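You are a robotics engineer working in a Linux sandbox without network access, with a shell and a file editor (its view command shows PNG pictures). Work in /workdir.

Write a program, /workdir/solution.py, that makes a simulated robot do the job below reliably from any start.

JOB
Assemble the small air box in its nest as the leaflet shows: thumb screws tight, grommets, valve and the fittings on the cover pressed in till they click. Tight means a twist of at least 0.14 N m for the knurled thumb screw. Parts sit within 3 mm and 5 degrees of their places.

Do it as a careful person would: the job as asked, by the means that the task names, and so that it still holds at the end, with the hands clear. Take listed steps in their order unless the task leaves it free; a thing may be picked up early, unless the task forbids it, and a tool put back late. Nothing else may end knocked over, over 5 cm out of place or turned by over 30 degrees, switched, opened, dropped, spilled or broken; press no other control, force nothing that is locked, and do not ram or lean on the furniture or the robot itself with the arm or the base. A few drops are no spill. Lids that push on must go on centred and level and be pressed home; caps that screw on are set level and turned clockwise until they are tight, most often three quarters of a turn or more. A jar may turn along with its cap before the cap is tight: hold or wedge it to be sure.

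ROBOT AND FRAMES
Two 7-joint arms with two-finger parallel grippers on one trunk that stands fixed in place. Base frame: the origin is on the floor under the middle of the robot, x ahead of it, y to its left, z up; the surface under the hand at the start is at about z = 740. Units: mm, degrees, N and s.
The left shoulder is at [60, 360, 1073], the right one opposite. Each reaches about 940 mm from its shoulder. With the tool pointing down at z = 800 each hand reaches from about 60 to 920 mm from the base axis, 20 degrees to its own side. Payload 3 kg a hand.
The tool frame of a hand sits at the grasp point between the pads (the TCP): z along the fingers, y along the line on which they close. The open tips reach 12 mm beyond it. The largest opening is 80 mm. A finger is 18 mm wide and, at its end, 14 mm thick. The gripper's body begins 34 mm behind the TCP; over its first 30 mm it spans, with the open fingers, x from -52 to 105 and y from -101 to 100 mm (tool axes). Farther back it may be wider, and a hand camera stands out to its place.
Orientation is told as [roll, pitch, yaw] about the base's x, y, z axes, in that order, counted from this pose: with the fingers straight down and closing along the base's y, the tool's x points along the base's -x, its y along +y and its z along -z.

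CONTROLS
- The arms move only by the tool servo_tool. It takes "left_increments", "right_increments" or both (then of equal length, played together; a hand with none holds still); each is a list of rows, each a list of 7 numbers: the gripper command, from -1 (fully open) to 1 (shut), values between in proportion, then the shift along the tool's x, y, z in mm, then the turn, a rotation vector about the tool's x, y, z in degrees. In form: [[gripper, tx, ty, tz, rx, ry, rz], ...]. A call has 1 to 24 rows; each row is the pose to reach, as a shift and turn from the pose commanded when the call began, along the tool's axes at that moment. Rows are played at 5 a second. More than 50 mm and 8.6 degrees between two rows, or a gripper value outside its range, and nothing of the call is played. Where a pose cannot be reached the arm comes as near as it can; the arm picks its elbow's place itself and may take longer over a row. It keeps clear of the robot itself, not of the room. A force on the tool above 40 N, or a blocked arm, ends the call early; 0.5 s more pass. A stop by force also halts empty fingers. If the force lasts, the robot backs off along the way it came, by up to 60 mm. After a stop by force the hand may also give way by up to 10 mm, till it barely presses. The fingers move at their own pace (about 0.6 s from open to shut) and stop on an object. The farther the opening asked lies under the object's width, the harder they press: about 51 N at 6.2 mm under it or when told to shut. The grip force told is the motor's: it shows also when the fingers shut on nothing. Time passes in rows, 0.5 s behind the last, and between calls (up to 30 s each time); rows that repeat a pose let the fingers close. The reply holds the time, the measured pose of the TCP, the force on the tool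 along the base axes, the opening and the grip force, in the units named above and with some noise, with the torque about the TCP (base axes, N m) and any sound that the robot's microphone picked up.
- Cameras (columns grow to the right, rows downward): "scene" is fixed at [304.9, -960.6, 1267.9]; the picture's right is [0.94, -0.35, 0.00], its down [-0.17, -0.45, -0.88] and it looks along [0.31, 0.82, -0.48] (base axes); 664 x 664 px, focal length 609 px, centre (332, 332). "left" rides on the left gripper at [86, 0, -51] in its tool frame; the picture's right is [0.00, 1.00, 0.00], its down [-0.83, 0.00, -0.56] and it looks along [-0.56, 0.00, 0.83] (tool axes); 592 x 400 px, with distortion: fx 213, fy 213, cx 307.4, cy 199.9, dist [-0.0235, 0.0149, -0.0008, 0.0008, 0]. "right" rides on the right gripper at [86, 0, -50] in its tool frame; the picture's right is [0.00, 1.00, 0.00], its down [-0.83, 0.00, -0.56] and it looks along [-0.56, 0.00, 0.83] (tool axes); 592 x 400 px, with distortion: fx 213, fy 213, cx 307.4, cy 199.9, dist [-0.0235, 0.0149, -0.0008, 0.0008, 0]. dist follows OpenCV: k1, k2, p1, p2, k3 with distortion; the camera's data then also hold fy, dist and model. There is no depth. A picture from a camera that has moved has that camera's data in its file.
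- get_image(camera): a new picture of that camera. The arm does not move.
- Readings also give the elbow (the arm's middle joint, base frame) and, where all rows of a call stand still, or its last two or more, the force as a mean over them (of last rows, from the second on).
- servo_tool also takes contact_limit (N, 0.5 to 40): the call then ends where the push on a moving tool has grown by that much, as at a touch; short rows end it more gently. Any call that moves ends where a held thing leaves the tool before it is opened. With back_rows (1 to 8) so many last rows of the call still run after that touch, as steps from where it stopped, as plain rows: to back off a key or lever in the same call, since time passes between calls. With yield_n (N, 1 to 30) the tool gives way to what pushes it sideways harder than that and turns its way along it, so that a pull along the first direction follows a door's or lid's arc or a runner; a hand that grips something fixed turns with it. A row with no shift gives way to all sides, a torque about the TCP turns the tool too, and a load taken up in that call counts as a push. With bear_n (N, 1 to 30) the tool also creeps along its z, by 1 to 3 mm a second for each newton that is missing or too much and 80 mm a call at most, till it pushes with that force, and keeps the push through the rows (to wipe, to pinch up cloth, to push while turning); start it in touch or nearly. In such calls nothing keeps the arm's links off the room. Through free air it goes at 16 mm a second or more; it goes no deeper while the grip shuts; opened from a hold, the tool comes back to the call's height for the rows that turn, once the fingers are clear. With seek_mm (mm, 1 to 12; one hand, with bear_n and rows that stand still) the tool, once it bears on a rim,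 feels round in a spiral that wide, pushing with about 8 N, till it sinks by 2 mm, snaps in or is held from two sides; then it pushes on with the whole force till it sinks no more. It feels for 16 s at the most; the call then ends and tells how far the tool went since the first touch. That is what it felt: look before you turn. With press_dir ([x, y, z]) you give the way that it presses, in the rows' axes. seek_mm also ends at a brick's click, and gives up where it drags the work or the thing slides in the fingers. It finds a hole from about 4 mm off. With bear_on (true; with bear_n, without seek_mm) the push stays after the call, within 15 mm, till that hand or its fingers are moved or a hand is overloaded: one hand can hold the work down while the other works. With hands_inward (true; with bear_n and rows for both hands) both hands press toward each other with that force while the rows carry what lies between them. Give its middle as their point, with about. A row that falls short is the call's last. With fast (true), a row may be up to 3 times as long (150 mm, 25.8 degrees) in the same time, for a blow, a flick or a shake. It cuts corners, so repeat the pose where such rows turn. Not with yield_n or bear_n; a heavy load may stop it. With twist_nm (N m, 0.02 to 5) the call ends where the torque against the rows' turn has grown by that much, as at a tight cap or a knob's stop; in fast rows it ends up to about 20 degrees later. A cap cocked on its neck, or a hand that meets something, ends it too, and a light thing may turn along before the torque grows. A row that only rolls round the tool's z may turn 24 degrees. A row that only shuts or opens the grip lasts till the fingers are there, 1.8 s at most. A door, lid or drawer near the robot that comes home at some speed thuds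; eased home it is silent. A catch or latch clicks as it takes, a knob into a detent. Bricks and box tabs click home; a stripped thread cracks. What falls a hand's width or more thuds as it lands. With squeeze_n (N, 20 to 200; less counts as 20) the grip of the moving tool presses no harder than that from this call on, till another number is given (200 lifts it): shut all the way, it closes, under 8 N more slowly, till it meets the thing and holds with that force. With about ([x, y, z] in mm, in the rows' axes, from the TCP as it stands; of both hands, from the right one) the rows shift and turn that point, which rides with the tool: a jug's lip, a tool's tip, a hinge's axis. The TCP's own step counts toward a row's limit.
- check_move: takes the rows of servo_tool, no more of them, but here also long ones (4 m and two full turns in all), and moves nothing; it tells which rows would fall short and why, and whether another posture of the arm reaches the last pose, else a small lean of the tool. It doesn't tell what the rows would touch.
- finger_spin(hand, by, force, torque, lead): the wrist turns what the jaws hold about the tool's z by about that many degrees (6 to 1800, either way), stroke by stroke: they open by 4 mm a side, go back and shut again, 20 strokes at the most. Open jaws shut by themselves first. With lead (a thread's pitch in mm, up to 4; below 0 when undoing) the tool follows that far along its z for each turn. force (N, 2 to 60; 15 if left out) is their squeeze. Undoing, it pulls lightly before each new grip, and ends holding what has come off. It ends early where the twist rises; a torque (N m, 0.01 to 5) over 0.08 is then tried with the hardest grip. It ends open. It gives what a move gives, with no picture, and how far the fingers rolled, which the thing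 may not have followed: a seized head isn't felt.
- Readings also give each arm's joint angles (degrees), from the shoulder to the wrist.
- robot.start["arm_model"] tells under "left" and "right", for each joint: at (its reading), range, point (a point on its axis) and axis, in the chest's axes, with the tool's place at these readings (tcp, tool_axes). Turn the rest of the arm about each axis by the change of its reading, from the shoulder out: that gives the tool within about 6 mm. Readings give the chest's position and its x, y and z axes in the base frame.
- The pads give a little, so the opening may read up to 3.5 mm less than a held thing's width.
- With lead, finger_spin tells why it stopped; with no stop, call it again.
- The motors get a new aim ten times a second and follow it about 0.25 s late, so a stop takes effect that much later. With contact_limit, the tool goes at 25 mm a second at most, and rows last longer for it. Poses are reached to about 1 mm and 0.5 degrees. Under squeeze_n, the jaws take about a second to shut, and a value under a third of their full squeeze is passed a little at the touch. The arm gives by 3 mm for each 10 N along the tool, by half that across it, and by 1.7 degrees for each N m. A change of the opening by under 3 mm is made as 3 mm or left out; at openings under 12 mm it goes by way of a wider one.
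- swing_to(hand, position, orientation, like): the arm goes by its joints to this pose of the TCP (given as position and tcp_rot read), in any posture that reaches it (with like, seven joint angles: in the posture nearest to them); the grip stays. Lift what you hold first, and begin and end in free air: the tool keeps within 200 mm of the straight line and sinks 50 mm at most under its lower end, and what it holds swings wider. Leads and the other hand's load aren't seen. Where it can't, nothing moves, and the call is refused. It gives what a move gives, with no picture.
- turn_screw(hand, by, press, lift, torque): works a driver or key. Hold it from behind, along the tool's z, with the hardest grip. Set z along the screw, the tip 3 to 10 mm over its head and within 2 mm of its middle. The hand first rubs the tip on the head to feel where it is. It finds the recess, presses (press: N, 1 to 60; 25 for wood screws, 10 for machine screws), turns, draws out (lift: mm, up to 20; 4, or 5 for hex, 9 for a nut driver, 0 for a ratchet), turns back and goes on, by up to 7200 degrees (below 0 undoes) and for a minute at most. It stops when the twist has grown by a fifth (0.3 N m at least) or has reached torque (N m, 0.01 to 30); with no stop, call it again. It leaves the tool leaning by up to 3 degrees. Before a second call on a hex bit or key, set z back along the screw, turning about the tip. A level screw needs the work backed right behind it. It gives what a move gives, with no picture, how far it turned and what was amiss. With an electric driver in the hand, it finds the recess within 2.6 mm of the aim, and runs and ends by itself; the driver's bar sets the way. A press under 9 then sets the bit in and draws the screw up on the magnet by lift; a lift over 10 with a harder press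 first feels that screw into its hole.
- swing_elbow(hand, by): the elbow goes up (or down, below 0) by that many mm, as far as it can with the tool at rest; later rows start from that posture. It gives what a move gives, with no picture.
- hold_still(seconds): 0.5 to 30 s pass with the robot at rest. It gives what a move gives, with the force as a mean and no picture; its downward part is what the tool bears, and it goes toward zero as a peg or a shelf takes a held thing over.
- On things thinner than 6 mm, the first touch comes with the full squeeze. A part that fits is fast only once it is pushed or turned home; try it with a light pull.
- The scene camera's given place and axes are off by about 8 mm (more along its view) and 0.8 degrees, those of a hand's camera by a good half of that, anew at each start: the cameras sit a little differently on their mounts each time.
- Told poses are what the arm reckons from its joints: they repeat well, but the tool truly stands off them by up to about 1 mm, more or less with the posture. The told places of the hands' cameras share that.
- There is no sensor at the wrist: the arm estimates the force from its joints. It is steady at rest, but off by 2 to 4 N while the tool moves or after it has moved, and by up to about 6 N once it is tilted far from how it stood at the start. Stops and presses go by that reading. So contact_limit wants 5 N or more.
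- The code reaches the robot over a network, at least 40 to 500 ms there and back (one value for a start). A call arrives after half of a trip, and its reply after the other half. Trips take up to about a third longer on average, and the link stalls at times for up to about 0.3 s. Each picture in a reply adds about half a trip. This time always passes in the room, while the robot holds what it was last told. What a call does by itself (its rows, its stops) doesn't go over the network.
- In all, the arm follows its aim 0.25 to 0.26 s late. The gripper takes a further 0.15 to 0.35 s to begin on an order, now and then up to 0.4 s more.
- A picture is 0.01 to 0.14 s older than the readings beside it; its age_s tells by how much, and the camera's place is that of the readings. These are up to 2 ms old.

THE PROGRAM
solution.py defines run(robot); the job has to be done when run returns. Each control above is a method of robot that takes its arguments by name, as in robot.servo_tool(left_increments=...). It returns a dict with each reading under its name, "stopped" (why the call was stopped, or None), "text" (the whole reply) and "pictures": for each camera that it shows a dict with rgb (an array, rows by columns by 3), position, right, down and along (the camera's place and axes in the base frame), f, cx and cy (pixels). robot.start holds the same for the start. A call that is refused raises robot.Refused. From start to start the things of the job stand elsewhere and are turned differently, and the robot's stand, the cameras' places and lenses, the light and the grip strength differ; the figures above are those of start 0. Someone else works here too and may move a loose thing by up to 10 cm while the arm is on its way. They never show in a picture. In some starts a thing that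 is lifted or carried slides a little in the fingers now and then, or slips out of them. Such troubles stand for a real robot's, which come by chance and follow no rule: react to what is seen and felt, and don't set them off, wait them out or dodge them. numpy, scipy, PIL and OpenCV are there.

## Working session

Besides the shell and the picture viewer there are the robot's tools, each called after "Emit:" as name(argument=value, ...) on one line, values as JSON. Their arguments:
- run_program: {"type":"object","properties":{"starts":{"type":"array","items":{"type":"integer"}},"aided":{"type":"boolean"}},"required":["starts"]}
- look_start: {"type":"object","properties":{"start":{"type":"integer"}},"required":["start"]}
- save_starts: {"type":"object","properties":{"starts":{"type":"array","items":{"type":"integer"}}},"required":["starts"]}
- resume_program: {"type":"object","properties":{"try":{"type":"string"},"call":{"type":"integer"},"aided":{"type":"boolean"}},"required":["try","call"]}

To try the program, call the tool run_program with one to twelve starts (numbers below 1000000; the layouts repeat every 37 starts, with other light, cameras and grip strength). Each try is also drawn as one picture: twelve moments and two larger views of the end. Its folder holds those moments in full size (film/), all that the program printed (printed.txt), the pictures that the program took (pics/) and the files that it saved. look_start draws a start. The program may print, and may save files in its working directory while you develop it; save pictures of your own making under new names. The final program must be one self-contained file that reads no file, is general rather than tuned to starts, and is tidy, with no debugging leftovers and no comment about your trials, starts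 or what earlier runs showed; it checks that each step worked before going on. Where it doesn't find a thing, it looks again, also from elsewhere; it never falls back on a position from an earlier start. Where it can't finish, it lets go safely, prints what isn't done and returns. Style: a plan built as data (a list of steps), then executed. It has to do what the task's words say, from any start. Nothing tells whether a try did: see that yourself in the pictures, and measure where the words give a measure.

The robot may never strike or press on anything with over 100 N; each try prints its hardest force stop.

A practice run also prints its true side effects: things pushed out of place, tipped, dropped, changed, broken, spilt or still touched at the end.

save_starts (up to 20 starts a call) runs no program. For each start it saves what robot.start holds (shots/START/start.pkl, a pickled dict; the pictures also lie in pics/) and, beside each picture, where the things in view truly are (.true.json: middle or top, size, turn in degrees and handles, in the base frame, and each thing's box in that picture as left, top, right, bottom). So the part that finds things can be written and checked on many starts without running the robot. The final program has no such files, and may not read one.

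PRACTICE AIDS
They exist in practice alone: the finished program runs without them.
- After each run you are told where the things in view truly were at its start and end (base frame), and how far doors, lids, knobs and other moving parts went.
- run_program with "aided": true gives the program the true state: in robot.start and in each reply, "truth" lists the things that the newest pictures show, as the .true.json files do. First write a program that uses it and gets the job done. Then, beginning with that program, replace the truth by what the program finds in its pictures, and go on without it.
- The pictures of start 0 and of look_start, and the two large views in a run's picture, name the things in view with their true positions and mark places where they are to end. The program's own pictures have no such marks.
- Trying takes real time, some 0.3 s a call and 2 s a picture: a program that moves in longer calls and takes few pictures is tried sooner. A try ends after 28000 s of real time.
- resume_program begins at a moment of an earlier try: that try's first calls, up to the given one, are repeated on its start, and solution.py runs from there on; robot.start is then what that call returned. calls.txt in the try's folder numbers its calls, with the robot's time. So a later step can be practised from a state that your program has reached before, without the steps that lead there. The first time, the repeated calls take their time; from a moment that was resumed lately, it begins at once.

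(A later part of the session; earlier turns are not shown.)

Emit:
run_program(starts=[168,169,170,171,172,173,174,175,176,177], aided=true)

```text
start 168: the program ran to its end; ended at 2707 s after 1704 calls; force stops 1, the hardest at 40 N; side effects: none; picture: runs/074_start168/film.png
truly, at the start (base frame, mm): water baffle middle [697.0, -232.0, 753.0], turned 0.0 degrees; support grid middle [700.0, 307.0, 744.0], turned -90.0 degrees; small filter element middle [444.0, 336.0, 758.0], turned -150.0 degrees; small air box cover middle [452.0, -369.0, 769.0], turned 52.0 degrees; brass bush middle [871.0, -238.0, 752.0], turned 2.0 degrees; brass bush middle [825.0, 263.0, 752.0], turned 135.0 degrees; brass bush middle [683.0, -157.0, 746.0], turned 91.0 degrees; flow straightener middle [560.0, -184.0, 753.0], turned -13.0 degrees; mounting grommet middle [773.0, 309.0, 749.0], turned 128.0 degrees; mounting grommet middle [716.0, 240.0, 751.0], turned 180.0 degrees; mounting grommet middle [674.0, 161.0, 749.0], turned -91.0 degrees; knurled thumb screw middle [391.0, 125.0, 751.0], turned -82.0 degrees; knurled thumb screw middle [748.0, 24.0, 765.0], turned -90.0 degrees; knurled thumb screw middle [616.0, -163.0, 751.0], turned 161.0 degrees; knurled thumb screw middle [716.0, 168.0, 751.0], turned 21.0 degrees; drain valve middle [775.0, 176.0, 749.0], turned 95.0 degrees
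truly, at the end (base frame, mm): small filter element middle [561.0, 0.0, 802.0], turned -90.0 degrees; small air box cover middle [561.0, 0.0, 832.0], turned -90.0 degrees; brass bush middle [526.0, -118.0, 771.0], turned -23.0 degrees; brass bush middle [526.0, 118.0, 771.0], turned 96.0 degrees; brass bush middle [594.0, -118.0, 772.0], turned 73.0 degrees; flow straightener middle [560.0, -184.0, 753.0], turned -13.0 degrees; mounting grommet middle [527.0, 118.0, 766.0], turned -143.0 degrees; mounting grommet middle [594.0, -118.0, 767.0], turned 41.0 degrees; mounting grommet middle [526.0, -118.0, 766.0], turned 113.0 degrees; knurled thumb screw middle [483.0, 70.0, 822.0], turned 50.0 degrees; knurled thumb screw middle [637.0, -70.0, 819.0], turned 22.0 degrees; knurled thumb screw middle [483.0, -70.0, 822.0], turned 179.0 degrees; knurled thumb screw middle [637.0, 70.0, 822.0], turned 134.0 degrees; blanking bung middle [616.0, -207.0, 750.0], turned -75.0 degrees; air temperature sensor middle [765.0, -155.0, 753.0], turned 90.0 degrees; breather elbow middle [646.0, -527.0, 748.0], turned -168.0 degrees
fit part (grommet): the grommet does not go in
mend: the bush does not sit as deep as it should
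press (grommet): the grommet has left its place
tighten (screw): there is no room for the hand at a screw
tighten (screw): there is no room for the hand at a screw
tighten (screw): there is no room for the hand at a screw
tighten (screw): there is no room for the hand at a screw
tighten (screw): there is no room for the hand at a screw
tighten (screw): there is no room for the hand at a screw
tighten (screw): there is no room for the hand at a screw
tighten (screw): there is no room for the hand at a screw
tighten (screw): there is no room for the hand at a screw
tighten (screw): there is no room for the hand at a screw
FAILED at 36 t=2706 cpu=299 mem=358

start 169: the program ran to its end; ended at 3520 s after 1871 calls; force stops 0; side effects: none; picture: runs/074_start169/film.png
truly, at the start (base frame, mm): water baffle middle [697.0, -232.0, 753.0], turned 0.0 degrees; support grid middle [714.0, 338.0, 744.0], turned -174.0 degrees; small filter element middle [371.0, 247.0, 758.0], turned 3.0 degrees; small air box cover middle [380.0, -294.0, 769.0], turned -105.0 degrees; brass bush middle [415.0, -74.0, 752.0], turned -102.0 degrees; brass bush middle [743.0, -199.0, 755.0], turned -154.0 degrees; brass bush middle [622.0, -226.0, 752.0], turned -163.0 degrees; flow straightener middle [772.0, -460.0, 753.0], turned -136.0 degrees; mounting grommet middle [643.0, 354.0, 750.0], turned 102.0 degrees; mounting grommet middle [646.0, 184.0, 749.0], turned 28.0 degrees; mounting grommet middle [702.0, 24.0, 760.0], turned -90.0 degrees; knurled thumb screw middle [752.0, 155.0, 748.0], turned 27.0 degrees; knurled thumb screw middle [748.0, 24.0, 765.0], turned -90.0 degrees; knurled thumb screw middle [748.0, -24.0, 765.0], turned -90.0 degrees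; knurled thumb screw middle [748.0, -72.0, 765.0], turned -90.0 degrees; drain valve middle [588.0, 278.0, 749.0], turned -113.0 degrees
truly, at the end (base frame, mm): small air box cover middle [560.0, 0.0, 832.0], turned -90.0 degrees; brass bush middle [527.0, 118.0, 771.0], turned -21.0 degrees; brass bush middle [526.0, -118.0, 771.0], turned 168.0 degrees; brass bush middle [594.0, -118.0, 771.0], turned -132.0 degrees; mounting grommet middle [594.0, -118.0, 766.0], turned -169.0 degrees; mounting grommet middle [526.0, 118.0, 766.0], turned 23.0 degrees; mounting grommet middle [526.0, -118.0, 766.0], turned 158.0 degrees; knurled thumb screw middle [637.0, 70.0, 819.0], turned 180.0 degrees; knurled thumb screw middle [483.0, 70.0, 819.0], turned 101.0 degrees; knurled thumb screw middle [483.0, -70.0, 819.0], turned -140.0 degrees; knurled thumb screw middle [637.0, -70.0, 819.0], turned 18.0 degrees; blanking bung middle [589.0, 48.0, 838.0], turned 105.0 degrees; air temperature sensor middle [535.0, 12.0, 839.0], turned -88.0 degrees; breather elbow middle [536.0, 66.0, 843.0], turned -90.0 degrees; outlet dust cap middle [560.0, -46.0, 864.0], turned -86.0 degrees
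fit part (bush): the bush has slipped from the hand
fit part (baffle): the baffle has slipped from the hand
fit part (elbow): the elbow does not go in
fit part (sensor): the sensor has slipped from the hand
fit part (sensor): the sensor has slipped from the hand
DONE t=3519 cpu=330 mem=435

start 170: the program ran to its end; ended at 3726 s after 1716 calls; force stops 0; side effects: none; picture: runs/074_start170/film.png
truly, at the start (base frame, mm): water baffle middle [697.0, -232.0, 753.0], turned 0.0 degrees; support grid middle [628.0, 366.0, 744.0], turned -89.0 degrees; small filter element middle [346.0, 282.0, 758.0], turned -148.0 degrees; small air box cover middle [504.0, -353.0, 769.0], turned 7.0 degrees; brass bush middle [702.0, -24.0, 755.0], turned -90.0 degrees; brass bush middle [699.0, 120.0, 755.0], turned 83.0 degrees; brass bush middle [646.0, -421.0, 752.0], turned 19.0 degrees; flow straightener middle [529.0, -180.0, 753.0], turned 75.0 degrees; mounting grommet middle [621.0, 238.0, 749.0], turned 15.0 degrees; mounting grommet middle [696.0, 218.0, 749.0], turned -141.0 degrees; mounting grommet middle [702.0, 24.0, 760.0], turned -90.0 degrees; knurled thumb screw middle [722.0, 172.0, 748.0], turned 100.0 degrees; knurled thumb screw middle [748.0, 24.0, 765.0], turned -90.0 degrees; knurled thumb screw middle [784.0, -308.0, 754.0], turned 30.0 degrees; knurled thumb screw middle [746.0, -117.0, 765.0], turned 147.0 degrees; drain valve middle [667.0, 169.0, 749.0], turned -147.0 degrees
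truly, at the end (base frame, mm): small air box cover middle [560.0, 0.0, 832.0], turned -90.0 degrees; brass bush middle [526.0, 118.0, 771.0], turned -64.0 degrees; brass bush middle [594.0, -118.0, 771.0], turned 24.0 degrees; brass bush middle [526.0, -119.0, 771.0], turned 91.0 degrees; mounting grommet middle [526.0, -118.0, 766.0], turned 67.0 degrees; mounting grommet middle [594.0, -118.0, 766.0], turned 67.0 degrees; mounting grommet middle [526.0, 118.0, 766.0], turned 161.0 degrees; knurled thumb screw middle [637.0, 70.0, 819.0], turned 106.0 degrees; knurled thumb screw middle [483.0, 70.0, 819.0], turned -137.0 degrees; knurled thumb screw middle [483.0, -70.0, 819.0], turned 74.0 degrees; knurled thumb screw middle [637.0, -70.0, 819.0], turned -106.0 degrees; blanking bung middle [588.0, 48.0, 838.0], turned 74.0 degrees; air temperature sensor middle [535.0, 12.0, 839.0], turned -90.0 degrees; breather elbow middle [536.0, 67.0, 843.0], turned -94.0 degrees; outlet dust cap middle [560.0, -46.0, 864.0], turned 159.0 degrees
press (sensor): the sensor does not sit as deep as it should
DONE t=3725 cpu=251 mem=434

start 171: the program ran to its end; ended at 2755 s after 1668 calls; force stops 3, the hardest at 40 N; side effects: ab screw on the floor; picture: runs/074_start171/film.png
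truly, at the start (base frame, mm): water baffle middle [874.0, -156.0, 751.0], turned 165.0 degrees; support grid middle [790.0, 512.0, 744.0], turned 87.0 degrees; small filter element middle [501.0, 413.0, 758.0], turned 47.0 degrees; small air box cover middle [375.0, -119.0, 769.0], turned 6.0 degrees; brass bush middle [763.0, -2.0, 753.0], turned 174.0 degrees; brass bush middle [788.0, -87.0, 752.0], turned 167.0 degrees; brass bush middle [668.0, 117.0, 752.0], turned 56.0 degrees; flow straightener middle [664.0, -221.0, 761.0], turned -163.0 degrees; mounting grommet middle [659.0, 498.0, 749.0], turned -121.0 degrees; mounting grommet middle [778.0, 485.0, 758.0], turned -57.0 degrees; mounting grommet middle [718.0, 510.0, 749.0], turned -105.0 degrees; knurled thumb screw middle [745.0, 310.0, 748.0], turned 5.0 degrees; knurled thumb screw middle [681.0, -7.0, 748.0], turned 29.0 degrees; knurled thumb screw middle [748.0, 126.0, 765.0], turned -90.0 degrees; knurled thumb screw middle [748.0, 78.0, 765.0], turned -90.0 degrees; drain valve middle [686.0, 392.0, 749.0], turned 149.0 degrees
truly, at the end (base frame, mm): small air box cover middle [560.0, 150.0, 832.0], turned -90.0 degrees; brass bush middle [594.0, 32.0, 771.0], turned -80.0 degrees; brass bush middle [526.0, 32.0, 771.0], turned 75.0 degrees; brass bush middle [526.0, 268.0, 771.0], turned 43.0 degrees; flow straightener middle [664.0, -221.0, 761.0], turned -163.0 degrees; mounting grommet middle [527.0, 268.0, 766.0], turned -58.0 degrees; mounting grommet middle [594.0, 32.0, 766.0], turned 3.0 degrees; mounting grommet middle [526.0, 32.0, 766.0], turned -123.0 degrees; knurled thumb screw middle [483.0, 81.0, 822.0], turned 172.0 degrees; knurled thumb screw middle [484.0, 221.0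, 822.0], turned 176.0 degrees; knurled thumb screw middle [637.0, 80.0, 822.0], turned 105.0 degrees; blanking bung middle [734.0, -86.0, 763.0], turned -125.0 degrees; air temperature sensor middle [736.0, -48.0, 755.0], turned -90.0 degrees; breather elbow middle [692.0, -334.0, 748.0], turned 144.0 degrees; outlet dust cap middle [645.0, -139.0, 754.0], turned -140.0 degrees; small air box housing middle [560.0, 150.0, 775.0], turned -90.0 degrees
start screw (screw): a screw does not stand in its hole
fit part (screw): no screw is to be seen
FAILED at 33 t=2671 cpu=339 mem=346

start 172: the program ran to its end; ended at 4000 s after 2058 calls; force stops 1, the hardest at 40 N; side effects: none; picture: runs/074_start172/film.png
truly, at the start (base frame, mm): water baffle middle [747.0, -232.0, 753.0], turned 0.0 degrees; support grid middle [829.0, 343.0, 744.0], turned 60.0 degrees; small filter element middle [540.0, 280.0, 758.0], turned 16.0 degrees; small air box cover middle [492.0, -337.0, 769.0], turned -146.0 degrees; brass bush middle [723.0, -152.0, 752.0], turned 124.0 degrees; brass bush middle [713.0, -47.0, 746.0], turned 93.0 degrees; brass bush middle [807.0, -158.0, 752.0], turned -121.0 degrees; flow straightener middle [858.0, -366.0, 753.0], turned 145.0 degrees; mounting grommet middle [713.0, 169.0, 749.0], turned 167.0 degrees; mounting grommet middle [765.0, 273.0, 749.0], turned -112.0 degrees; mounting grommet middle [790.0, 181.0, 749.0], turned 102.0 degrees; knurled thumb screw middle [798.0, 72.0, 765.0], turned -90.0 degrees; knurled thumb screw middle [798.0, 24.0, 765.0], turned -90.0 degrees; knurled thumb screw middle [752.0, 69.0, 762.0], turned 94.0 degrees; knurled thumb screw middle [897.0, -302.0, 748.0], turned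 -129.0 degrees; drain valve middle [734.0, 214.0, 749.0], turned -168.0 degrees
truly, at the end (base frame, mm): small air box cover middle [610.0, 0.0, 832.0], turned -90.0 degrees; brass bush middle [576.0, 118.0, 771.0], turned 153.0 degrees; brass bush middle [645.0, -118.0, 771.0], turned -121.0 degrees; brass bush middle [576.0, -119.0, 771.0], turned -151.0 degrees; mounting grommet middle [576.0, 118.0, 766.0], turned -179.0 degrees; mounting grommet middle [645.0, -118.0, 766.0], turned -157.0 degrees; mounting grommet middle [577.0, -118.0, 766.0], turned 40.0 degrees; knurled thumb screw middle [687.0, -70.0, 819.0], turned 34.0 degrees; knurled thumb screw middle [533.0, 70.0, 819.0], turned -8.0 degrees; knurled thumb screw middle [533.0, -70.0, 819.0], turned 150.0 degrees; knurled thumb screw middle [687.0, 70.0, 819.0], turned 18.0 degrees; blanking bung middle [638.0, 48.0, 837.0], turned -57.0 degrees; air temperature sensor middle [585.0, 12.0, 839.0], turned -90.0 degrees; breather elbow middle [586.0, 67.0, 843.0], turned -91.0 degrees; outlet dust cap middle [610.0, -46.0, 864.0], turned -115.0 degrees
fit part (grommet): the grommet does not go in
fit part (bush): the bush has slipped from the hand
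fit part (baffle): the baffle has slipped from the hand
fit part (baffle): the baffle has slipped from the hand
fit part (screw): the jaws did not close on the screw as planned
DONE t=4000 cpu=333 mem=375

start 173: the program ran to its end; ended at 2528 s after 1465 calls; force stops 3, the hardest at 40 N; side effects: none; picture: runs/074_start173/film.png
truly, at the start (base frame, mm): water baffle middle [697.0, -182.0, 753.0], turned 0.0 degrees; support grid middle [839.0, 386.0, 744.0], turned -115.0 degrees; small filter element middle [417.0, 328.0, 758.0], turned -36.0 degrees; small air box cover middle [461.0, -242.0, 769.0], turned -9.0 degrees; brass bush middle [702.0, 26.0, 755.0], turned -90.0 degrees; brass bush middle [847.0, -274.0, 752.0], turned -176.0 degrees; brass bush middle [623.0, -173.0, 752.0], turned -64.0 degrees; flow straightener middle [722.0, -328.0, 766.0], turned -85.0 degrees; mounting grommet middle [565.0, 207.0, 749.0], turned -177.0 degrees; mounting grommet middle [651.0, 378.0, 749.0], turned -139.0 degrees; mounting grommet middle [652.0, -128.0, 749.0], turned 3.0 degrees; knurled thumb screw middle [693.0, -98.0, 765.0], turned 40.0 degrees; knurled thumb screw middle [748.0, 74.0, 765.0], turned -90.0 degrees; knurled thumb screw middle [748.0, 26.0, 765.0], turned -90.0 degrees; knurled thumb screw middle [648.0, 240.0, 748.0], turned 3.0 degrees; drain valve middle [758.0, 221.0, 749.0], turned -32.0 degrees
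truly, at the end (base frame, mm): small air box cover middle [561.0, 50.0, 832.0], turned -90.0 degrees; brass bush middle [594.0, -68.0, 771.0], turned -49.0 degrees; brass bush middle [526.0, -68.0, 771.0], turned -30.0 degrees; brass bush middle [527.0, 168.0, 771.0], turned -61.0 degrees; mounting grommet middle [594.0, -68.0, 766.0], turned -157.0 degrees; mounting grommet middle [527.0, 168.0, 766.0], turned -166.0 degrees; mounting grommet middle [526.0, -68.0, 766.0], turned 111.0 degrees; knurled thumb screw middle [483.0, -20.0, 819.0], turned 25.0 degrees; knurled thumb screw middle [637.0, -20.0, 819.0], turned -44.0 degrees; knurled thumb screw middle [484.0, 120.0, 819.0], turned 121.0 degrees; knurled thumb screw middle [638.0, 120.0, 819.0], turned -152.0 degrees; blanking bung middle [589.0, 98.0, 838.0], turned 63.0 degrees; breather elbow middle [537.0, 117.0, 843.0], turned -91.0 degrees; outlet dust cap middle [560.0, 4.0, 864.0], turned 111.0 degrees
DONE t=2528 cpu=181 mem=434

start 174: the program ran to its end; ended at 3341 s after 1808 calls; force stops 1, the hardest at 40 N; side effects: none; picture: runs/074_start174/film.png
truly, at the start (base frame, mm): water baffle middle [697.0, -182.0, 753.0], turned 0.0 degrees; support grid middle [726.0, 414.0, 744.0], turned 148.0 degrees; small filter element middle [497.0, 308.0, 758.0], turned 5.0 degrees; small air box cover middle [449.0, -277.0, 769.0], turned -88.0 degrees; brass bush middle [531.0, -133.0, 752.0], turned 174.0 degrees; brass bush middle [762.0, -103.0, 752.0], turned 18.0 degrees; brass bush middle [781.0, -266.0, 752.0], turned -104.0 degrees; flow straightener middle [688.0, -417.0, 753.0], turned -154.0 degrees; mounting grommet middle [627.0, 444.0, 749.0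], turned -48.0 degrees; mounting grommet middle [814.0, -200.0, 749.0], turned -69.0 degrees; mounting grommet middle [662.0, 367.0, 749.0], turned 135.0 degrees; knurled thumb screw middle [710.0, 240.0, 748.0], turned 153.0 degrees; knurled thumb screw middle [748.0, 74.0, 765.0], turned -90.0 degrees; knurled thumb screw middle [617.0, -251.0, 751.0], turned -48.0 degrees; knurled thumb screw middle [706.0, -99.0, 765.0], turned 1.0 degrees; drain valve middle [642.0, 250.0, 749.0], turned -107.0 degrees
truly, at the end (base frame, mm): water baffle middle [560.0, 68.0, 762.0], turned 90.0 degrees; support grid middle [726.0, 414.0, 744.0], turned 148.0 degrees; small filter element middle [498.0, 307.0, 758.0], turned 5.0 degrees; small air box cover middle [449.0, -277.0, 769.0], turned -88.0 degrees; brass bush middle [516.0, 270.0, 770.0], turned 175.0 degrees; brass bush middle [593.0, -68.0, 771.0], turned 130.0 degrees; brass bush middle [526.0, -68.0, 771.0], turned 42.0 degrees; flow straightener middle [688.0, -417.0, 753.0], turned -154.0 degrees; mounting grommet middle [526.0, -68.0, 766.0], turned -112.0 degrees; mounting grommet middle [594.0, -68.0, 766.0], turned 112.0 degrees; mounting grommet middle [526.0, 168.0, 766.0], turned -118.0 degrees; knurled thumb screw middle [710.0, 240.0, 748.0], turned 153.0 degrees; knurled thumb screw middle [748.0, 74.0, 765.0], turned -90.0 degrees; knurled thumb screw middle [617.0, -251.0, 751.0], turned -48.0 degrees; knurled thumb screw middle [706.0, -99.0, 765.0], turned 1.0 degrees; drain valve middle [538.0, 106.0, 761.0], turned -152.0 degrees
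fit part (grommet): the jaws did not close on the grommet as planned
fit part (grommet): the grommet does not go in
mend: the bush has left its place
press (grommet): the grommet has left its place
press (grommet): the grommet does not sit as deep as it should
fit part (grommet): the grommet does not go in
fit part (bush): no bush is to be seen
FAILED at 7 t=3340 cpu=357 mem=355

start 175: the program ran to its end; ended at 4187 s after 1963 calls; force stops 0; side effects: none; picture: runs/074_start175/film.png
truly, at the start (base frame, mm): water baffle middle [799.0, -275.0, 751.0], turned -156.0 degrees; support grid middle [727.0, 441.0, 744.0], turned -92.0 degrees; small filter element middle [395.0, 295.0, 758.0], turned 20.0 degrees; small air box cover middle [520.0, -295.0, 769.0], turned -160.0 degrees; brass bush middle [664.0, 146.0, 746.0], turned -88.0 degrees; brass bush middle [811.0, 301.0, 752.0], turned -123.0 degrees; brass bush middle [620.0, -118.0, 752.0], turned 146.0 degrees; flow straightener middle [729.0, -213.0, 766.0], turned -170.0 degrees; mounting grommet middle [720.0, 396.0, 758.0], turned -3.0 degrees; mounting grommet middle [637.0, 311.0, 749.0], turned 7.0 degrees; mounting grommet middle [789.0, 416.0, 749.0], turned 100.0 degrees; knurled thumb screw middle [707.0, 210.0, 748.0], turned 24.0 degrees; knurled thumb screw middle [763.0, -108.0, 748.0], turned 142.0 degrees; knurled thumb screw middle [713.0, -117.0, 764.0], turned -56.0 degrees; knurled thumb screw middle [402.0, 44.0, 748.0], turned 134.0 degrees; drain valve middle [646.0, 412.0, 749.0], turned 21.0 degrees
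truly, at the end (base frame, mm): small air box cover middle [561.0, 50.0, 832.0], turned -90.0 degrees; brass bush middle [595.0, -68.0, 771.0], turned -154.0 degrees; brass bush middle [527.0, 168.0, 771.0], turned 59.0 degrees; brass bush middle [527.0, -68.0, 771.0], turned 119.0 degrees; mounting grommet middle [594.0, -68.0, 766.0], turned 125.0 degrees; mounting grommet middle [526.0, 168.0, 766.0], turned -81.0 degrees; mounting grommet middle [526.0, -68.0, 766.0], turned 101.0 degrees; knurled thumb screw middle [483.0, -20.0, 819.0], turned 92.0 degrees; knurled thumb screw middle [637.0, 120.0, 819.0], turned 97.0 degrees; knurled thumb screw middle [637.0, -20.0, 819.0], turned -45.0 degrees; knurled thumb screw middle [483.0, 120.0, 819.0], turned -12.0 degrees; blanking bung middle [589.0, 98.0, 838.0], turned -74.0 degrees; air temperature sensor middle [536.0, 62.0, 839.0], turned -90.0 degrees; breather elbow middle [537.0, 116.0, 843.0], turned -91.0 degrees; outlet dust cap middle [561.0, 4.0, 864.0], turned -16.0 degrees
fit part (grommet): the jaws did not close on the grommet as planned
fit part (grommet): the jaws did not close on the grommet as planned
fit part (grommet): the jaws did not close on the grommet as planned
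fit part (elbow): the elbow can't be fitted with this grasp
DONE t=4186 cpu=423 mem=374

start 176: the program ran to its end; ended at 2929 s after 1695 calls; force stops 1, the hardest at 40 N; side effects: none; picture: runs/074_start176/film.png
truly, at the start (base frame, mm): water baffle middle [747.0, -232.0, 753.0], turned 0.0 degrees; support grid middle [719.0, 235.0, 744.0], turned 0.0 degrees; small filter element middle [419.0, 255.0, 758.0], turned -23.0 degrees; small air box cover middle [469.0, -320.0, 769.0], turned 95.0 degrees; brass bush middle [714.0, -19.0, 746.0], turned 84.0 degrees; brass bush middle [710.0, 157.0, 752.0], turned -114.0 degrees; brass bush middle [838.0, -450.0, 752.0], turned 84.0 degrees; flow straightener middle [788.0, -352.0, 766.0], turned -121.0 degrees; mounting grommet middle [804.0, 362.0, 749.0], turned -157.0 degrees; mounting grommet middle [756.0, 182.0, 758.0], turned -159.0 degrees; mounting grommet middle [673.0, 199.0, 749.0], turned 46.0 degrees; knurled thumb screw middle [722.0, 334.0, 748.0], turned -10.0 degrees; knurled thumb screw middle [798.0, 24.0, 765.0], turned -90.0 degrees; knurled thumb screw middle [798.0, -24.0, 765.0], turned -90.0 degrees; knurled thumb screw middle [798.0, -72.0, 765.0], turned -90.0 degrees; drain valve middle [496.0, -32.0, 749.0], turned 152.0 degrees
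truly, at the end (base frame, mm): small air box cover middle [611.0, 0.0, 832.0], turned -90.0 degrees; brass bush middle [644.0, -118.0, 771.0], turned 157.0 degrees; brass bush middle [576.0, -118.0, 771.0], turned 122.0 degrees; brass bush middle [577.0, 118.0, 771.0], turned -163.0 degrees; mounting grommet middle [577.0, 118.0, 766.0], turned 145.0 degrees; mounting grommet middle [576.0, -118.0, 766.0], turned -55.0 degrees; mounting grommet middle [644.0, -118.0, 766.0], turned -37.0 degrees; knurled thumb screw middle [688.0, 70.0, 819.0], turned -90.0 degrees; knurled thumb screw middle [533.0, -70.0, 819.0], turned 107.0 degrees; knurled thumb screw middle [534.0, 70.0, 819.0], turned -127.0 degrees; knurled thumb screw middle [687.0, -70.0, 819.0], turned 85.0 degrees; blanking bung middle [639.0, 48.0, 838.0], turned 32.0 degrees; air temperature sensor middle [586.0, 12.0, 839.0], turned -88.0 degrees; breather elbow middle [585.0, 67.0, 843.0], turned -76.0 degrees; outlet dust cap middle [611.0, -46.0, 864.0], turned 100.0 degrees
fit part (grommet): the jaws did not close on the grommet as planned
DONE t=2929 cpu=248 mem=363

start 177: the program ran to its end; ended at 2069 s after 1335 calls; force stops 0; side effects: none; picture: runs/074_start177/film.png
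truly, at the start (base frame, mm): water baffle middle [697.0, -282.0, 753.0], turned 0.0 degrees; support grid middle [675.0, 213.0, 744.0], turned -90.0 degrees; small filter element middle [474.0, 319.0, 758.0], turned -138.0 degrees; small air box cover middle [523.0, -299.0, 769.0], turned 180.0 degrees; brass bush middle [729.0, -205.0, 752.0], turned -37.0 degrees; brass bush middle [702.0, -122.0, 755.0], turned -90.0 degrees; brass bush middle [702.0, -170.0, 755.0], turned -90.0 degrees; flow straightener middle [634.0, -480.0, 753.0], turned -140.0 degrees; mounting grommet middle [476.0, 136.0, 749.0], turned 103.0 degrees; mounting grommet middle [771.0, 252.0, 749.0], turned 24.0 degrees; mounting grommet middle [579.0, 113.0, 749.0], turned 77.0 degrees; knurled thumb screw middle [748.0, 22.0, 765.0], turned -90.0 degrees; knurled thumb screw middle [748.0, -26.0, 765.0], turned -90.0 degrees; knurled thumb screw middle [770.0, 204.0, 748.0], turned 39.0 degrees; knurled thumb screw middle [790.0, -333.0, 753.0], turned -21.0 degrees; drain valve middle [446.0, -53.0, 749.0], turned 60.0 degrees
truly, at the end (base frame, mm): water baffle middle [697.0, -282.0, 753.0], turned 0.0 degrees; support grid middle [675.0, 213.0, 744.0], turned -90.0 degrees; small filter element middle [474.0, 319.0, 758.0], turned -138.0 degrees; small air box cover middle [523.0, -299.0, 769.0], turned 180.0 degrees; brass bush middle [594.0, -168.0, 771.0], turned -75.0 degrees; brass bush middle [469.0, -132.0, 746.0], turned -100.0 degrees; brass bush middle [526.0, 68.0, 771.0], turned 165.0 degrees; flow straightener middle [634.0, -480.0, 753.0], turned -140.0 degrees; mounting grommet middle [518.0, -159.0, 775.0], turned 173.0 degrees; mounting grommet middle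 [526.0, 68.0, 766.0], turned 22.0 degrees; mounting grommet middle [594.0, -168.0, 766.0], turned 67.0 degrees; knurled thumb screw middle [748.0, 22.0, 765.0], turned -90.0 degrees; knurled thumb screw middle [748.0, -26.0, 765.0], turned -90.0 degrees; knurled thumb screw middle [770.0, 204.0, 748.0], turned 39.0 degrees; knurled thumb screw middle [790.0, -333.0, 753.0], turned -21.0 degrees; drain valve middle [446.0, -53.0, 749.0], turned 60.0 degrees
mend: the bush has left its place
press (grommet): the grommet has left its place
press (grommet): the grommet does not sit as deep as it should
fit part (grommet): no grommet is to be seen
FAILED at 3 t=2069 cpu=313 mem=367
```

```bash
cd /workdir && cat tools/L.sh && cat tools/pops.py | head -60 && cat src/70_job.py
```

```text
L () 
{ 
    awk -v a=$2 -v b=$3 '{c=substr($1,2)+0; if(c>=a&&c<=b) print}' runs/$1/log.txt | grep -av swing_elbow | cut -c1-${4:-170}
}
import sys,glob,re
for run in sys.argv[1:]:
  for d in sorted([p[:-8] for p in glob.glob(f'/workdir/runs/{run}_start*/log.txt')]):
    L=open(d+'/log.txt',errors='ignore').read().split('\n'); step=''; last=-99
    for i,l in enumerate(L):
        m=re.search(r'STEP (\d+) (\w+) (\w*) try (\d+)',l)
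        if m: step=' '.join(m.groups())
        if 'heard' in l and 'pop' in l:
            nxt=next((x for x in L[i:i+60] if ' truth ' in x),'')
            m=re.search(r'bu (.*) gr (.*) sc',nxt)
            prev=re.sub(r'\[.*?\]\s*','',L[i-1],count=1)[:34]
            h=l.split('heard')[1]
            h=re.sub(r'[^a-z,;]+',' ',h); h=' '.join(w for w in h.split() if w.strip(',;') in('pop','snap','thud','click','twice','times','crack'))
            print(d[-12:-9],d[-3:],l[1:].split(']')[0].ljust(10),step.ljust(24),h.ljust(18),'|',prev.ljust(34),'|',m and (re.sub(r'y-?\d+|z','',m[1]),m[2]))

# -------------------------------------------------------------------- the job

@dataclass(frozen=True, eq=False)
class Seat:
    """Where a part goes, in the frame of its base. Heights count from there."""
    kind: str
    base: str
    pose: np.ndarray
    entry: float            # the height at which the part meets the rim of its place
    let_go: float           # the height at which the jaws may open
    push: float = 0         # the force with which it is pushed home
    rest: float = 0         # for parts that click in: the height at which they lie before that

    def lines_up(self, other):
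        return self.base == other.base and np.allclose(self.pose[:2, 3], other.pose[:2, 3])


def ring(radius, *angles):
    return [radius * turn(Z, a + b) @ X for a in angles for b in (0, 180)]


SCREW_HEAD = 21.3
# The offsets from its aim at which a part is tried in its place, in rounds with a new look before each.
PECKS = ([0 * X] + ring(1.1, 0, 60, 120), [0 * X] + ring(1.9, 30, 90, 150), ring(0.7, 90) + ring(2.2, 0, 60, 120))


class Job(Bench):
    """Picks parts up and fits them."""

    def __init__(self, robot, wanted):
        super().__init__(robot, wanted)
        self.done, self.pressed, self.tries, self.random = set(), set(), Counter(), np.random.default_rng(0)
        self.sore, self.faults = [], Counter()      # tool poses that have failed, and how often each seat or thing has

    def seated(self, seat, above=0.0):
        return Thing(seat.kind, SHAPES[seat.kind], raised(self.the(seat.base).pose @ seat.pose, above))

    def target(self, seat, arms, choice=None, thing=None):
        end = site(self.seated(seat, seat.let_go), arms, self.relief(thing), self.sore, choice)
        end.seat = seat
        return end

    def table_sites(self, kind, arms, choice=None, as_it_is=None):
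        """Sites on the bare table where a part can be set down."""
        (x, y), relief = self.the("housing").pose[:2, 3], self.relief()
        box, rounds = ((x - 240, x + 200, y - 600, y + 600), 2) if HANDLING[kind].large else ((x - 200, x + 100, y - 450, y + 450), 1)
        return [site(thing, arms, relief, self.sore, choice, HANDLING[kind].rights, price)
                for spot in free_spots(kind, self.arms, relief, box, rounds)
                for thing, price in resting(kind, spot, as_it_is) if relief.at(thing.skin, 10).max() == TABLE]

    def stops(self, kind):
        """Pairs of sites for setting a part down and taking it up again: on the table, or in a free hole of the trays."""
        relief = self.relief()
        stops = [(down, site(down.thing, self.arms, relief, self.sore)) for down in self.table_sites(kind, self.arms)]
        for hole, yaw in itertools.product(HANDLING[kind].holes, range(0, 360, 30)):
            seat = Seat(kind, "nest", flat(*hole, yaw), 8, 2)
            thing = self.seated(seat)
            if relief.at(thing.middle, 26) < thing.pose[2, 3] + seat.entry + 3 and not self.the("nest").shape.blocks(
                    place(seat.pose, thing.shape.skin), 1).any():
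                stop = site(thing, self.arms, relief, self.sore)
                stop.seat = seat
                stops.append((stop, stop))
        return stops

    def way(self, thing, seat, toll=2.0):
        """The moves that take a part to its seat. Without a seat, or from a tight spot, the one that takes it into the open."""
        rolls = HANDLING[thing.kind].rolls if thing.pose[2, 3] < TABLE + 1.2 and tilt(thing.pose) < 8 else (0,)
        start, lying = [site(thing, self.arms, self.relief(), self.sore, rolls=rolls)], thing.pose[:3, :3]
        ends = [self.target(seat, self.arms, None, thing)] if seat else self.table_sites(thing.kind, self.arms)
        way = cheapest_way(start, ends)
        if seat and not (way and way[0].price < 3 + toll):
            way = cheapest_way(start, ends, self.stops(thing.kind), toll)
        if tilt(thing.pose) > 150 and thing.kind in ("bush", "screw"):      # it stands on its head, and is let go so that it topples
            lying = turn(X, 118)
            way = way or cheapest_way(start, self.table_sites(thing.kind, self.arms, None, lying))
        effort = way[0].effort if way else np.inf
        if effort > (3.5 if thing.shape.radius < 50 else 7) + toll and thing.kind not in LARGE:
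            tight = pinch(thing, self.arms, self.relief(thing), self.sore, self.random)
            if tight.prices.min() + 2.5 < effort:
                return cheapest_way([tight], self.table_sites(thing.kind, self.arms, tight.grasps, lying)) or way
        return way

    def choose(self, seat):
        """The part that is easiest to take to a seat, and an arm for it."""
        def price(move):
            thing = move.start.thing
            return min(move.price, move.start.prices.min() + 6, 99) - 3 * thing.score + 5 * self.caged(thing)

        relief, end = self.relief(), self.target(seat, self.arms)
        move = min((Move(site(thing, self.arms, relief, self.sore), end) for thing in self.loose(seat.kind)), key=price)
        return move.start.thing, self.arms[move.arm] if move.price < np.inf else self.nearer_arm(move.start.thing.middle)

    def find(self, seat):
        """The part for a seat, seen from close by. One in doubt is taken only if the whole bench shows no better."""
        for _ in range(2):
            for _ in itertools.chain([None], self.search(seat.kind)):
                while self.loose(seat.kind):
                    thing, arm = self.choose(seat)
                    if self.examine(arm, thing) and not self.uncage(thing):
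                        return thing
            self.refuted.clear()
            self.obscure.add(seat.kind)
        raise DeadEnd(f"no {seat.kind} is to be seen")

    @staticmethod
    def grip(arm, kind, width):
        """Closes the jaws on a part, on a hard one by stages so as not to jolt it. False if it isn't about that wide."""
        handling = HANDLING[kind]
        if handling.soft:
            return arm.squash(width)
        for opening in (width + 3.2, width - 0.2):
            if 12 < opening < arm.asked - 3:
                arm.jaws(opening, squeeze_n=handling.squeeze)
        arm.jaws(0, squeeze_n=handling.squeeze)
        return arm.grip_force > 3.5 and width - 4.5 < arm.opening < width + 2.5

    def take(self, move):
        """Grips a part and lifts it."""
        arm, thing = self.arms[move.arm], move.start.thing
        self.travel(arm, raised(move.take, 35), move.opening)
        seen = fit(thing, [arm.look()], self.beside(thing), (5, 3, 2, 1.5), SLIDING, thing)
        self.sore.append(move.take)
        if seen.score < 0.15:
            self.faults[thing] += 1
            if self.faults[thing] > 1:
                self.refute(thing)
            raise Setback(f"the {thing.kind} is not where it was")
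        tool = shifted(move.take, 0.75 * (seen.middle - thing.middle))
        arm.settle(raised(tool, 28))
        if arm.feel(tool) > 2:
            raise Setback(f"the hand met something on its way to the {thing.kind}")
        as_planned = self.grip(arm, thing.kind, move.width)
        if not (as_planned or move.start.pinched and 3 < arm.opening < move.width + 6 and arm.grip_force > 3.5):
            arm.jaws(move.opening)
            raise Setback(f"the jaws did not close on the {thing.kind} as planned")
        self.things.remove(thing)
        arm.held = thing.at(shifted(inverse(move.grasp), (tool - arm.pose)[2, 3] * arm.pose[2, :3]))
        arm.width, arm.gripped = move.width if as_planned else arm.opening + 1, arm.opening
        arm.move(raised(arm.pose, 35), speed=70)
        self.check_load(arm, arm.look())
        self.sore.pop()
        return arm

    def check_load(self, arm, view):
        """Measures how the held part lies between the jaws."""
        held = arm.held
        slides = [held.pose] + [shifted(held.pose, d * way) for d in (-3, 3, 7) for way in (Z, -arm.pose[2, :3])] \
            + [twisted(held.pose, turn(Y, a), 7 * Z) for a in (-14, 14)]
        squashes = [1] + [(arm.opening + 1) / arm.width] * bool(8 < arm.opening < arm.width - 2.5)
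        fits = [fit(held.at(T), [view.from_tool(squash)], (), (4, 3, 2, 1.5), IN_JAWS, held.at(T))
                for T in slides for squash in squashes]
        best = max(fits, key=lambda t: t.score * (1.2 if t in fits[:len(squashes)] else 1))
        if not arm.holding or arm.gripped < 3 and best.score < 0.2:
            raise Lost(f"the {held.kind} is not in the hand")
        arm.held = best if best.score > 0.2 else held

    @staticmethod
    def grasp(arm):
        """The choice of grasps of a loaded hand: the one it has, and dearer ones close to it for borderline cases."""
        near = [np.eye(4)] + [twisted(frame(-1.2 * Z), turn(Y, lean), 8 * Z) for lean in (0, -4, 4)]
        return inverse(arm.held.pose) @ near, np.full(4, arm.width), np.array([0, 12, 13, 13])

    def release(self, arm, opening):
        thing, arm.held = arm.held.at(arm.pose @ arm.held.pose), None
        self.things.append(thing)
        arm.jaws(opening)
        arm.move(raised(arm.pose, 25), speed=70)
        return thing

    def set_down(self, arm, end=None):
        """Sets the held part on the table: at a planned site if that will do, else at the easiest."""
        kind, choice = arm.held.kind, self.grasp(arm)
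        sites = [site(end.thing, [arm], self.relief(), self.sore, choice, HANDLING[kind].rights)] if end else []
        if not sites or sites[0].prices.min() > 8:
            sites += self.table_sites(kind, [arm], choice, (arm.pose @ arm.held.pose)[:3, :3])
        best = min((Move(s, s) for s in sites), key=lambda move: move.price, default=None)
        if not best or best.price == np.inf:
            raise Setback(f"there is no place for the {kind}")
        self.sore.append(best.give)
        self.travel(arm, raised(best.give, 14))
        arm.feel(raised(best.give, -2))
        self.sore.pop()
        return self.release(arm, best.opening)

    def insert(self, arm, seat, base=None):
        """Puts the held part into its place and lets it go. The base is looked at from there, unless it is given."""
        known, hover, hidden = self.the(seat.base), seat.entry + 14, bool(base)
        target = self.target(seat, [arm], self.grasp(arm))
        move = Move(target, target)
        if move.price == np.inf:
            raise Setback(f"the {seat.kind} can't be fitted with this grasp")
        base, home = base or known, inverse(known.pose) @ raised(move.give, -seat.let_go) @ inverse(move.grasp)
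        shallow = seat.rest > seat.entry - 4        # its height doesn't tell whether it is in: that has to be felt for

        def tool(above, aside=0 * X):
            return shifted(base.pose @ home @ inverse(arm.held.pose), above * Z + turn(Z, heading(move.give)) @ aside)

        def high():
            return arm.pose[2, 3] - tool(0)[2, 3]

        def sinks():
            touch = high()
            arm.bear(18, 4)
            if not self.heard.clicked and high() > max(touch - 0.9, seat.entry - 2):
                arm.bear(18, 4, seek_mm=3)
            return self.heard.clicked or high() < seat.entry + 1

        def goes_in(aside):
            arm.settle(tool(high(), aside))
            arm.feel(tool(seat.let_go - 1.5, aside), 6 if seat.kind in LARGE else 11)
            if self.heard.clicked or high() < min(seat.let_go + 2, seat.entry - 2) or shallow and sinks():
                if seat.kind == "screw":        # it draws the cover into line with the housing
                    off = ((self.the("housing").pose - known.pose) @ seat.pose)[:3, 3] * (1, 1, 0)
                    arm.settle(shifted(tool(seat.let_go, aside), off))
                    known.pose = shifted(known.pose, off)
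                return True
            arm.move(raised(arm.pose, max(seat.entry + 3 - high(), 3)))
            return False

        self.travel(arm, tool(hover))
        for pecks in PECKS:
            for _ in range(3):
                view = arm.look()
                self.check_load(arm, view)
                base = base if hidden else self.sighted(known, [view])
                miss = gap(arm.pose, tool(hover))
                arm.settle(tool(hover))
                if miss[0] < 1.5 and miss[1] < 2:
                    break
            self.heard.clicked = False
            arm.feel(tool(seat.entry + 3))
            if any(map(goes_in, [0 * X] if shallow else pecks)) and not (seat.kind == "screw" and self.has_slid(arm)):
                return self.release(arm, move.opening)
            arm.move(raised(arm.pose, hover - high()), speed=70)
        self.sore.append(tool(seat.let_go))
        raise Setback(f"the {seat.kind} does not go in")

    def has_slid(self, arm):
        """Whether the held part has given way between the jaws."""
        before = arm.held
        self.check_load(arm, arm.look())
        moved = gap(before.pose, arm.held.pose)[0] > 3.5 or angle(before.pose[:3, 2], arm.held.pose[:3, 2]) > 8
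        return moved and arm.held.score > 0.35

    def locate(self, thing, seat):
        """Looks how a part lies on its base. False if it is off its seat."""
        arm = next((arm for arm in self.arms if not arm.parked), self.nearer_arm(thing.middle))
        views = self.look_round(arm, thing.skin[::len(thing.skin) // 30], (140, 180, 230), 3, self.relief(thing))
        base, seen = self.the(seat.base), fit(thing, views, self.beside(thing))
        if seen.score < 0.2:
            raise Setback(f"the {thing.kind} is not in its place")
        thing.pose = base.pose @ inverse(self.sighted(base, views).pose) @ seen.pose
        if not self.lies_in(thing, seat):
            return False
        thing.pose = flat(*thing.pose[:2, 3], self.seated(seat).pose[2, 3], heading(thing.pose))
        return True

    def locate_base(self, seat):
        self.locate(*next((thing, its) for its, thing in self.fitted.items() if its.kind == seat.base))

    def lies_in(self, thing, seat):
        """Whether a part lies in a seat, if not yet pressed home."""
        symmetry, offset = HANDLING[seat.kind].symmetry, inverse(self.seated(seat).pose) @ thing.pose
        offset[2, 3] -= np.clip(offset[2, 3], 0, max(seat.rest, seat.entry - 3) if seat.push else 0)
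        distance, turned = min((gap(flat(0, 0, 0, k * 360 / symmetry), offset) for k in range(symmetry)), key=lambda g: g[1])
        if seat.kind in ("filter", "cover"):
            return distance < 2 and turned < 1.5
        return distance < 2.5 and (tilt(offset) < 8 if symmetry > 2 else turned < 3.5)

    def set_aside(self, thing):
        if self.examine(self.nearer_arm(thing.middle), thing):
            self.carry(thing, None)

    def riders(self, thing):
        """The small loose parts that lie within a thing's outline."""
        outline = cv2.convexHull(thing.skin[:, :2].astype("f4"))
        return [t for t in self.loose() if t.kind in SMALL and max(cv2.pointPolygonTest(outline, tuple(p[:2]), True) for p in t.skin[::5]) > 1]

    def caged(self, thing):
        """Whether a part lies low in a cell of the grid, where the fingers can hardly get at it."""
        return tilt(thing.pose) > 15 and thing.skin[:, 2].min() < TABLE + 4 and any(thing in self.riders(t) for t in self.loose("grid"))

    def uncage(self, thing):
        """Frees a caged part by lifting the grid away. False if it isn't caged, or if that can't be done."""
        if not self.caged(thing) or self.faults["grid"] > 2 or not self.way(self.the("grid"), None):
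            return False
        self.faults["grid"] += 1
        grid = self.the("grid")
        for rider in self.riders(grid):
            if not self.caged(rider):
                self.set_aside(rider)
        self.set_aside(grid)
        return True

    def clear_off(self, thing):
        for rider in self.riders(thing):
            self.set_aside(rider)

    def drag(self, thing):
        """Draws a part out of a tight spot, or into easier reach. False if there is no way to do so."""
        found = stroke(thing, self.arms, self.relief(thing), self.sore, self.random)
        if found:
            arm, tool, shift = found
            self.sore.append(tool)
            self.travel(arm, raised(tool, 14), 0)
            if arm.feel(raised(tool, -3)) < 6:
                start = arm.pose
                arm.play(between(start, shifted(start, shift), 5), contact_limit=15)
                thing.pose = shifted(thing.pose, (arm.pose - start)[:3, 3] * (0.8, 0.8, 0))
            arm.move(raised(arm.pose, 25), speed=70)
            self.forget(thing)
            next(self.search(thing.kind))
        return bool(found)

    def make_room(self, thing):
        """Sets aside the nearest loose thing that may be in the way of the hand."""
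        def distance(other):
            return np.linalg.norm(other.skin - thing.middle, axis=1).min()

        for other in sorted((t for t in self.loose() if t is not thing and distance(t) < 160), key=distance):
            if self.way(other, None):
                return self.set_aside(other)

    def carry(self, thing, seat):
        """Takes a part to its seat, by way of the table if one grasp won't do, and gives it as it lies then."""
        for toll in range(2, 14, 2):
            way = self.way(thing, seat, toll)
            failures = sum(np.linalg.norm(tool[:3, 3] - thing.middle) < 30 for tool in self.sore)
            if (not way or way[0].effort > 4 and failures % 3 == 2) and self.drag(thing):
                raise Setback(f"the {thing.kind} had to be drawn into the open first")
            if not way:
                if seat:
                    self.make_room(thing)
                raise Setback(f"there was no way to grip the {thing.kind}")
            arm, end = self.arms[way[0].arm], way[0].end
            if seat and end.seat is seat:
                base = None
                if seat.kind in LARGE:      # it will hide its base, so that is looked at first
                    self.travel(arm, raised(way[0].give, 60), 80)
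                    base = self.sighted(self.the(seat.base), [arm.look()])
                return self.insert(self.take(way[0]), seat, base)
            thing = self.insert(self.take(way[0]), end.seat) if end.seat else self.set_down(self.take(way[0]), end)
            if not self.examine(self.arms[way[len(way) > 1].arm], thing) and seat:
                raise Setback(f"the {thing.kind} is not where it was set down")
            if not seat:
                return thing
        raise Setback(f"the {thing.kind} does not come to lie as needed")

    def fit_part(self, seat):
        """Finds a part and puts it in its place. One that lies there already is left, unless that has been tried."""
        thing = next((t for t in self.loose(seat.kind) if self.faults[seat] < 2 and self.lies_in(t, seat)), None)
        if not thing:
            self.clear_off(self.seated(seat))
            thing = self.find(seat)
            if thing.kind in LARGE:
                self.clear_off(thing)
            thing = self.carry(thing, seat)
        if thing.shape.radius > 50 and not self.locate(thing, seat):        # the others are checked in later steps
            raise Setback(f"the {seat.kind} does not lie true")
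        self.fitted[seat] = thing

    def unfit(self, arm, seat, why):
        """Takes note that a part is not in its place after all, and that the one under it has to be checked."""
        self.faults[seat] += 1
        self.pressed.discard(seat)
        self.done -= {step for step in self.done if step.seat is seat
                      or step.action is Job.press and step.seat.lines_up(seat)}
        self.examine(arm, self.fitted.pop(seat))
        return Setback(why)

    def inspect(self, seat):
        """Looks whether a part is still in its seat."""
        thing, relief = self.fitted[seat], self.relief(self.fitted[seat])
        arm, top = self.nearer_arm(thing.middle), thing.skin[thing.skin[:, 2] > thing.skin[:, 2].max() - 7]
        views = self.look_round(arm, top[::len(top) // 30], (125, 155, 195), 2, relief)
        seen = judged(fit(thing, views, self.beside(thing), (4, 3, 2, 1.5), LEVEL), views, self.beside(thing), relief)
        if seen.score < (0.3 if seat.kind == "grommet" else 0.12) or gap(seen.pose, thing.pose)[0] > 4:
            raise self.unfit(arm, seat, f"the {seat.kind} has left its place")

    def stance(self, tools, opening, thing):
        """The best arm and the best of some tool poses for working on a thing; no pose if there is no room."""
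        relief, prices = self.relief(thing), []
        for arm in self.arms:
            postures, room = arm.chain.solve(np.concatenate([tools, [arm.pose]]))[0], arm.chain.leeway(tools)
            prices.append(abs(postures[:-1] - postures[-1]).max(1) / 300 + 3 * (arm is not self.nearer_arm(thing.middle))
                          + np.where(room > 0, 5 * (1 - room / 40).clip(0) ** 2, np.inf))
        prices += relief.crowding(tools, BODY, BODY_GRADES) + relief.crowding(tools, finger_points(opening), FINGER_GRADES) \
            + angle(tools[:, :3, 2], -Z) / 4
        arm, k = np.unravel_index(np.argmin(prices), prices.shape)
        return self.arms[arm], tools[k] if prices[arm, k] < np.inf else None

    def press(self, seat, paces=(1, 2.5, 4.5)):
        """Pushes a part home with the shut fingertips, harder and harder till it has clicked. A grommet may bear its bush."""
        upper = next((other for other in self.fitted if other.kind == "bush" and other.lines_up(seat)), seat)
        thing, home, again = self.fitted[upper], self.seated(upper), seat in self.pressed
        top = place(home.pose, (0, 0, thing.shape.skin[:, 2].max()))
        arm, tool = self.stance(fingertips(top, (0, -12, 12, -24, 24)), 0, thing)
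        if tool is None or self.relief(thing).at(top) > top[2]:     # it was pressed before, and has since been built over
            return
        if again and seat is upper and seat.kind == "grommet":
            self.inspect(seat)
        self.travel(arm, raised(tool, seat.entry + 5), 0)
        if again and not self.heard.loose:
            return
        self.heard.clicked &= not again
        high = arm.feel(raised(tool, -4)) - 4
        if -3 < high < max(seat.rest + 3, upper.entry - 1) and not (again and self.heard.clicked):
            arm.bear(seat.push, 8)
            for pace in paces if seat.rest else ():
                if not (self.heard.clicked or again and seat.rest > 3) or arm.pose[2, 3] - tool[2, 3] > 3:
                    arm.bear(15)
                    arm.play([raised(arm.pose, -depth) for depth in np.arange(pace, 16, pace)])
                    arm.bear(8)
            high = arm.pose[2, 3] - tool[2, 3]
        arm.move(raised(tool, 25), speed=70)
        leeway, self.heard.clicked = 3.5 if seat.rest and self.heard.clicked else 2.4, False
        if abs(high) > leeway:
            raise self.unfit(arm, upper, f"the {upper.kind} does not sit as deep as it should")
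        thing.pose = home.pose
        self.pressed.add(seat)

    def mend(self):
        """After a pop: looks whether the bushes are still in, and presses the parts that click till it is made up for."""
        if self.heard.popped:
            for seat in [seat for seat in self.fitted if seat.kind == "bush"]:
                self.inspect(seat)
            self.heard.popped = False
            for paces, seat in itertools.product(((), (1,)), [seat for seat in self.fitted if seat.rest and seat in self.pressed]):
                if self.heard.loose:
                    self.press(seat, paces)
            self.heard.loose *= self.heard.popped

    def reach_screw(self, seat):
        """Takes the shut fingers to over a screw. Gives the arm, and its pose on the head of one not yet turned in."""
        screw, nest = self.fitted[seat], self.the("nest")
        screw.pose = self.the("housing").pose @ COVER.pose @ seat.pose
        arm, head = self.stance(fingertips(place(screw.pose, (0, 0, 39 - TIP)), [0]), 32, screw)
        if head is None:
            raise Setback("there is no room for the hand at a screw")
        self.travel(arm, raised(head, 32), 32)
        off = place(self.sighted(nest, [arm.look()]).pose @ inverse(nest.pose), screw.middle) - screw.middle
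        top = shifted(raised(head, TIP + 4), 0.7 * off * (1, 1, 0))
        arm.move(raised(top, 15), 0)
        return arm, top

    def start_screw(self, seat):
        """Runs a screw less than half way in, so that the cover can still give to the others."""
        arm, top = self.reach_screw(seat)
        roll, heights = arm.joints[6], [arm.twirl(top)]
        while -7.5 < heights[-1] < 4 and heights[-1] > max(heights[0] - 1, -3) and len(heights) < 7:
            heights.append(arm.twirl(top))
        arm.roll_to(roll)
        if not -7.5 < heights[-1] < 4:
            raise self.unfit(arm, seat, "a screw does not stand in its hole")

    def tighten(self, seat):
        """Runs a screw down onto the cover, and gives it a last turn with the hardest grip."""
        arm, top = self.reach_screw(seat)
        roll, heights = arm.joints[6], [arm.twirl(top) for _ in range(5)]
        arm.roll_to(roll)
        if not -7.5 < heights[-1] < 4:
            raise self.unfit(arm, seat, "a screw does not stand in its hole")
        arm.jaws(32)
        arm.feel(raised(top, heights[-1] - TIP))
        arm.settle(raised(top, heights[-1] - TIP))
        if not (self.grip(arm, "screw", SCREW_HEAD) and any(arm.spin(1800) for _ in range(4))):
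            arm.jaws(32)
            arm.roll_to(roll)
            raise Setback("a screw does not draw down")
        self.fitted[seat].pose[2, 3] = self.seated(seat, -5.5).pose[2, 3]
        for _ in range(6):
            arm.jaws(32)
            arm.roll_to(roll)
            self.grip(arm, "screw", SCREW_HEAD)
            arm.jaws(0, squeeze_n=200)
            arm.play([arm.pose @ flat(0, 0, 0, a) for a in range(3, 46, 3)], twist_nm=0.3)
            if "torque" in arm.trouble:
                arm.play([arm.pose @ flat(0, 0, 0, a) for a in range(3, 19, 3)])
                return arm.jaws(32)
        arm.jaws(32)
        raise Setback("a screw does not get tight")

    def hands_clear(self):
        for arm in self.arms:
            self.park(arm)

    def lay_down(self, arm):
        """Gets rid of a load: on a free spot if it can, else where the hand is."""
        for _ in range(3):
            try:
                arm.play(between(arm.pose, raised(arm.pose, 20), 14))
                self.check_load(arm, arm.look())
                return self.set_down(arm)
            except Setback as setback:
                if isinstance(setback, Lost) or not arm.held:
                    return
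        arm.feel(raised(arm.pose, TABLE - arm.pose[2, 3]))
        self.release(arm, arm.opening + 12)

    def recover(self):
        """After a setback: hands up, and what they hold back on the table. What they have lost is looked for at once."""
        for arm in self.arms:
            load = arm.held
            if load:
                self.lay_down(arm)
            if arm.pose[2, 3] < TABLE + 160:
                arm.play(between(arm.pose, raised(arm.pose, 30), 14))
            if arm.held:
                self.last_seen[load.kind], arm.held = place(arm.pose, load.middle), None
                self.refuted.clear()
                next(self.search(load.kind))

    def review(self):
        """Looks over the whole bench again."""
        self.take_stock(self.look_over(self.whole, 225, 40, self.arms), self.whole)
```

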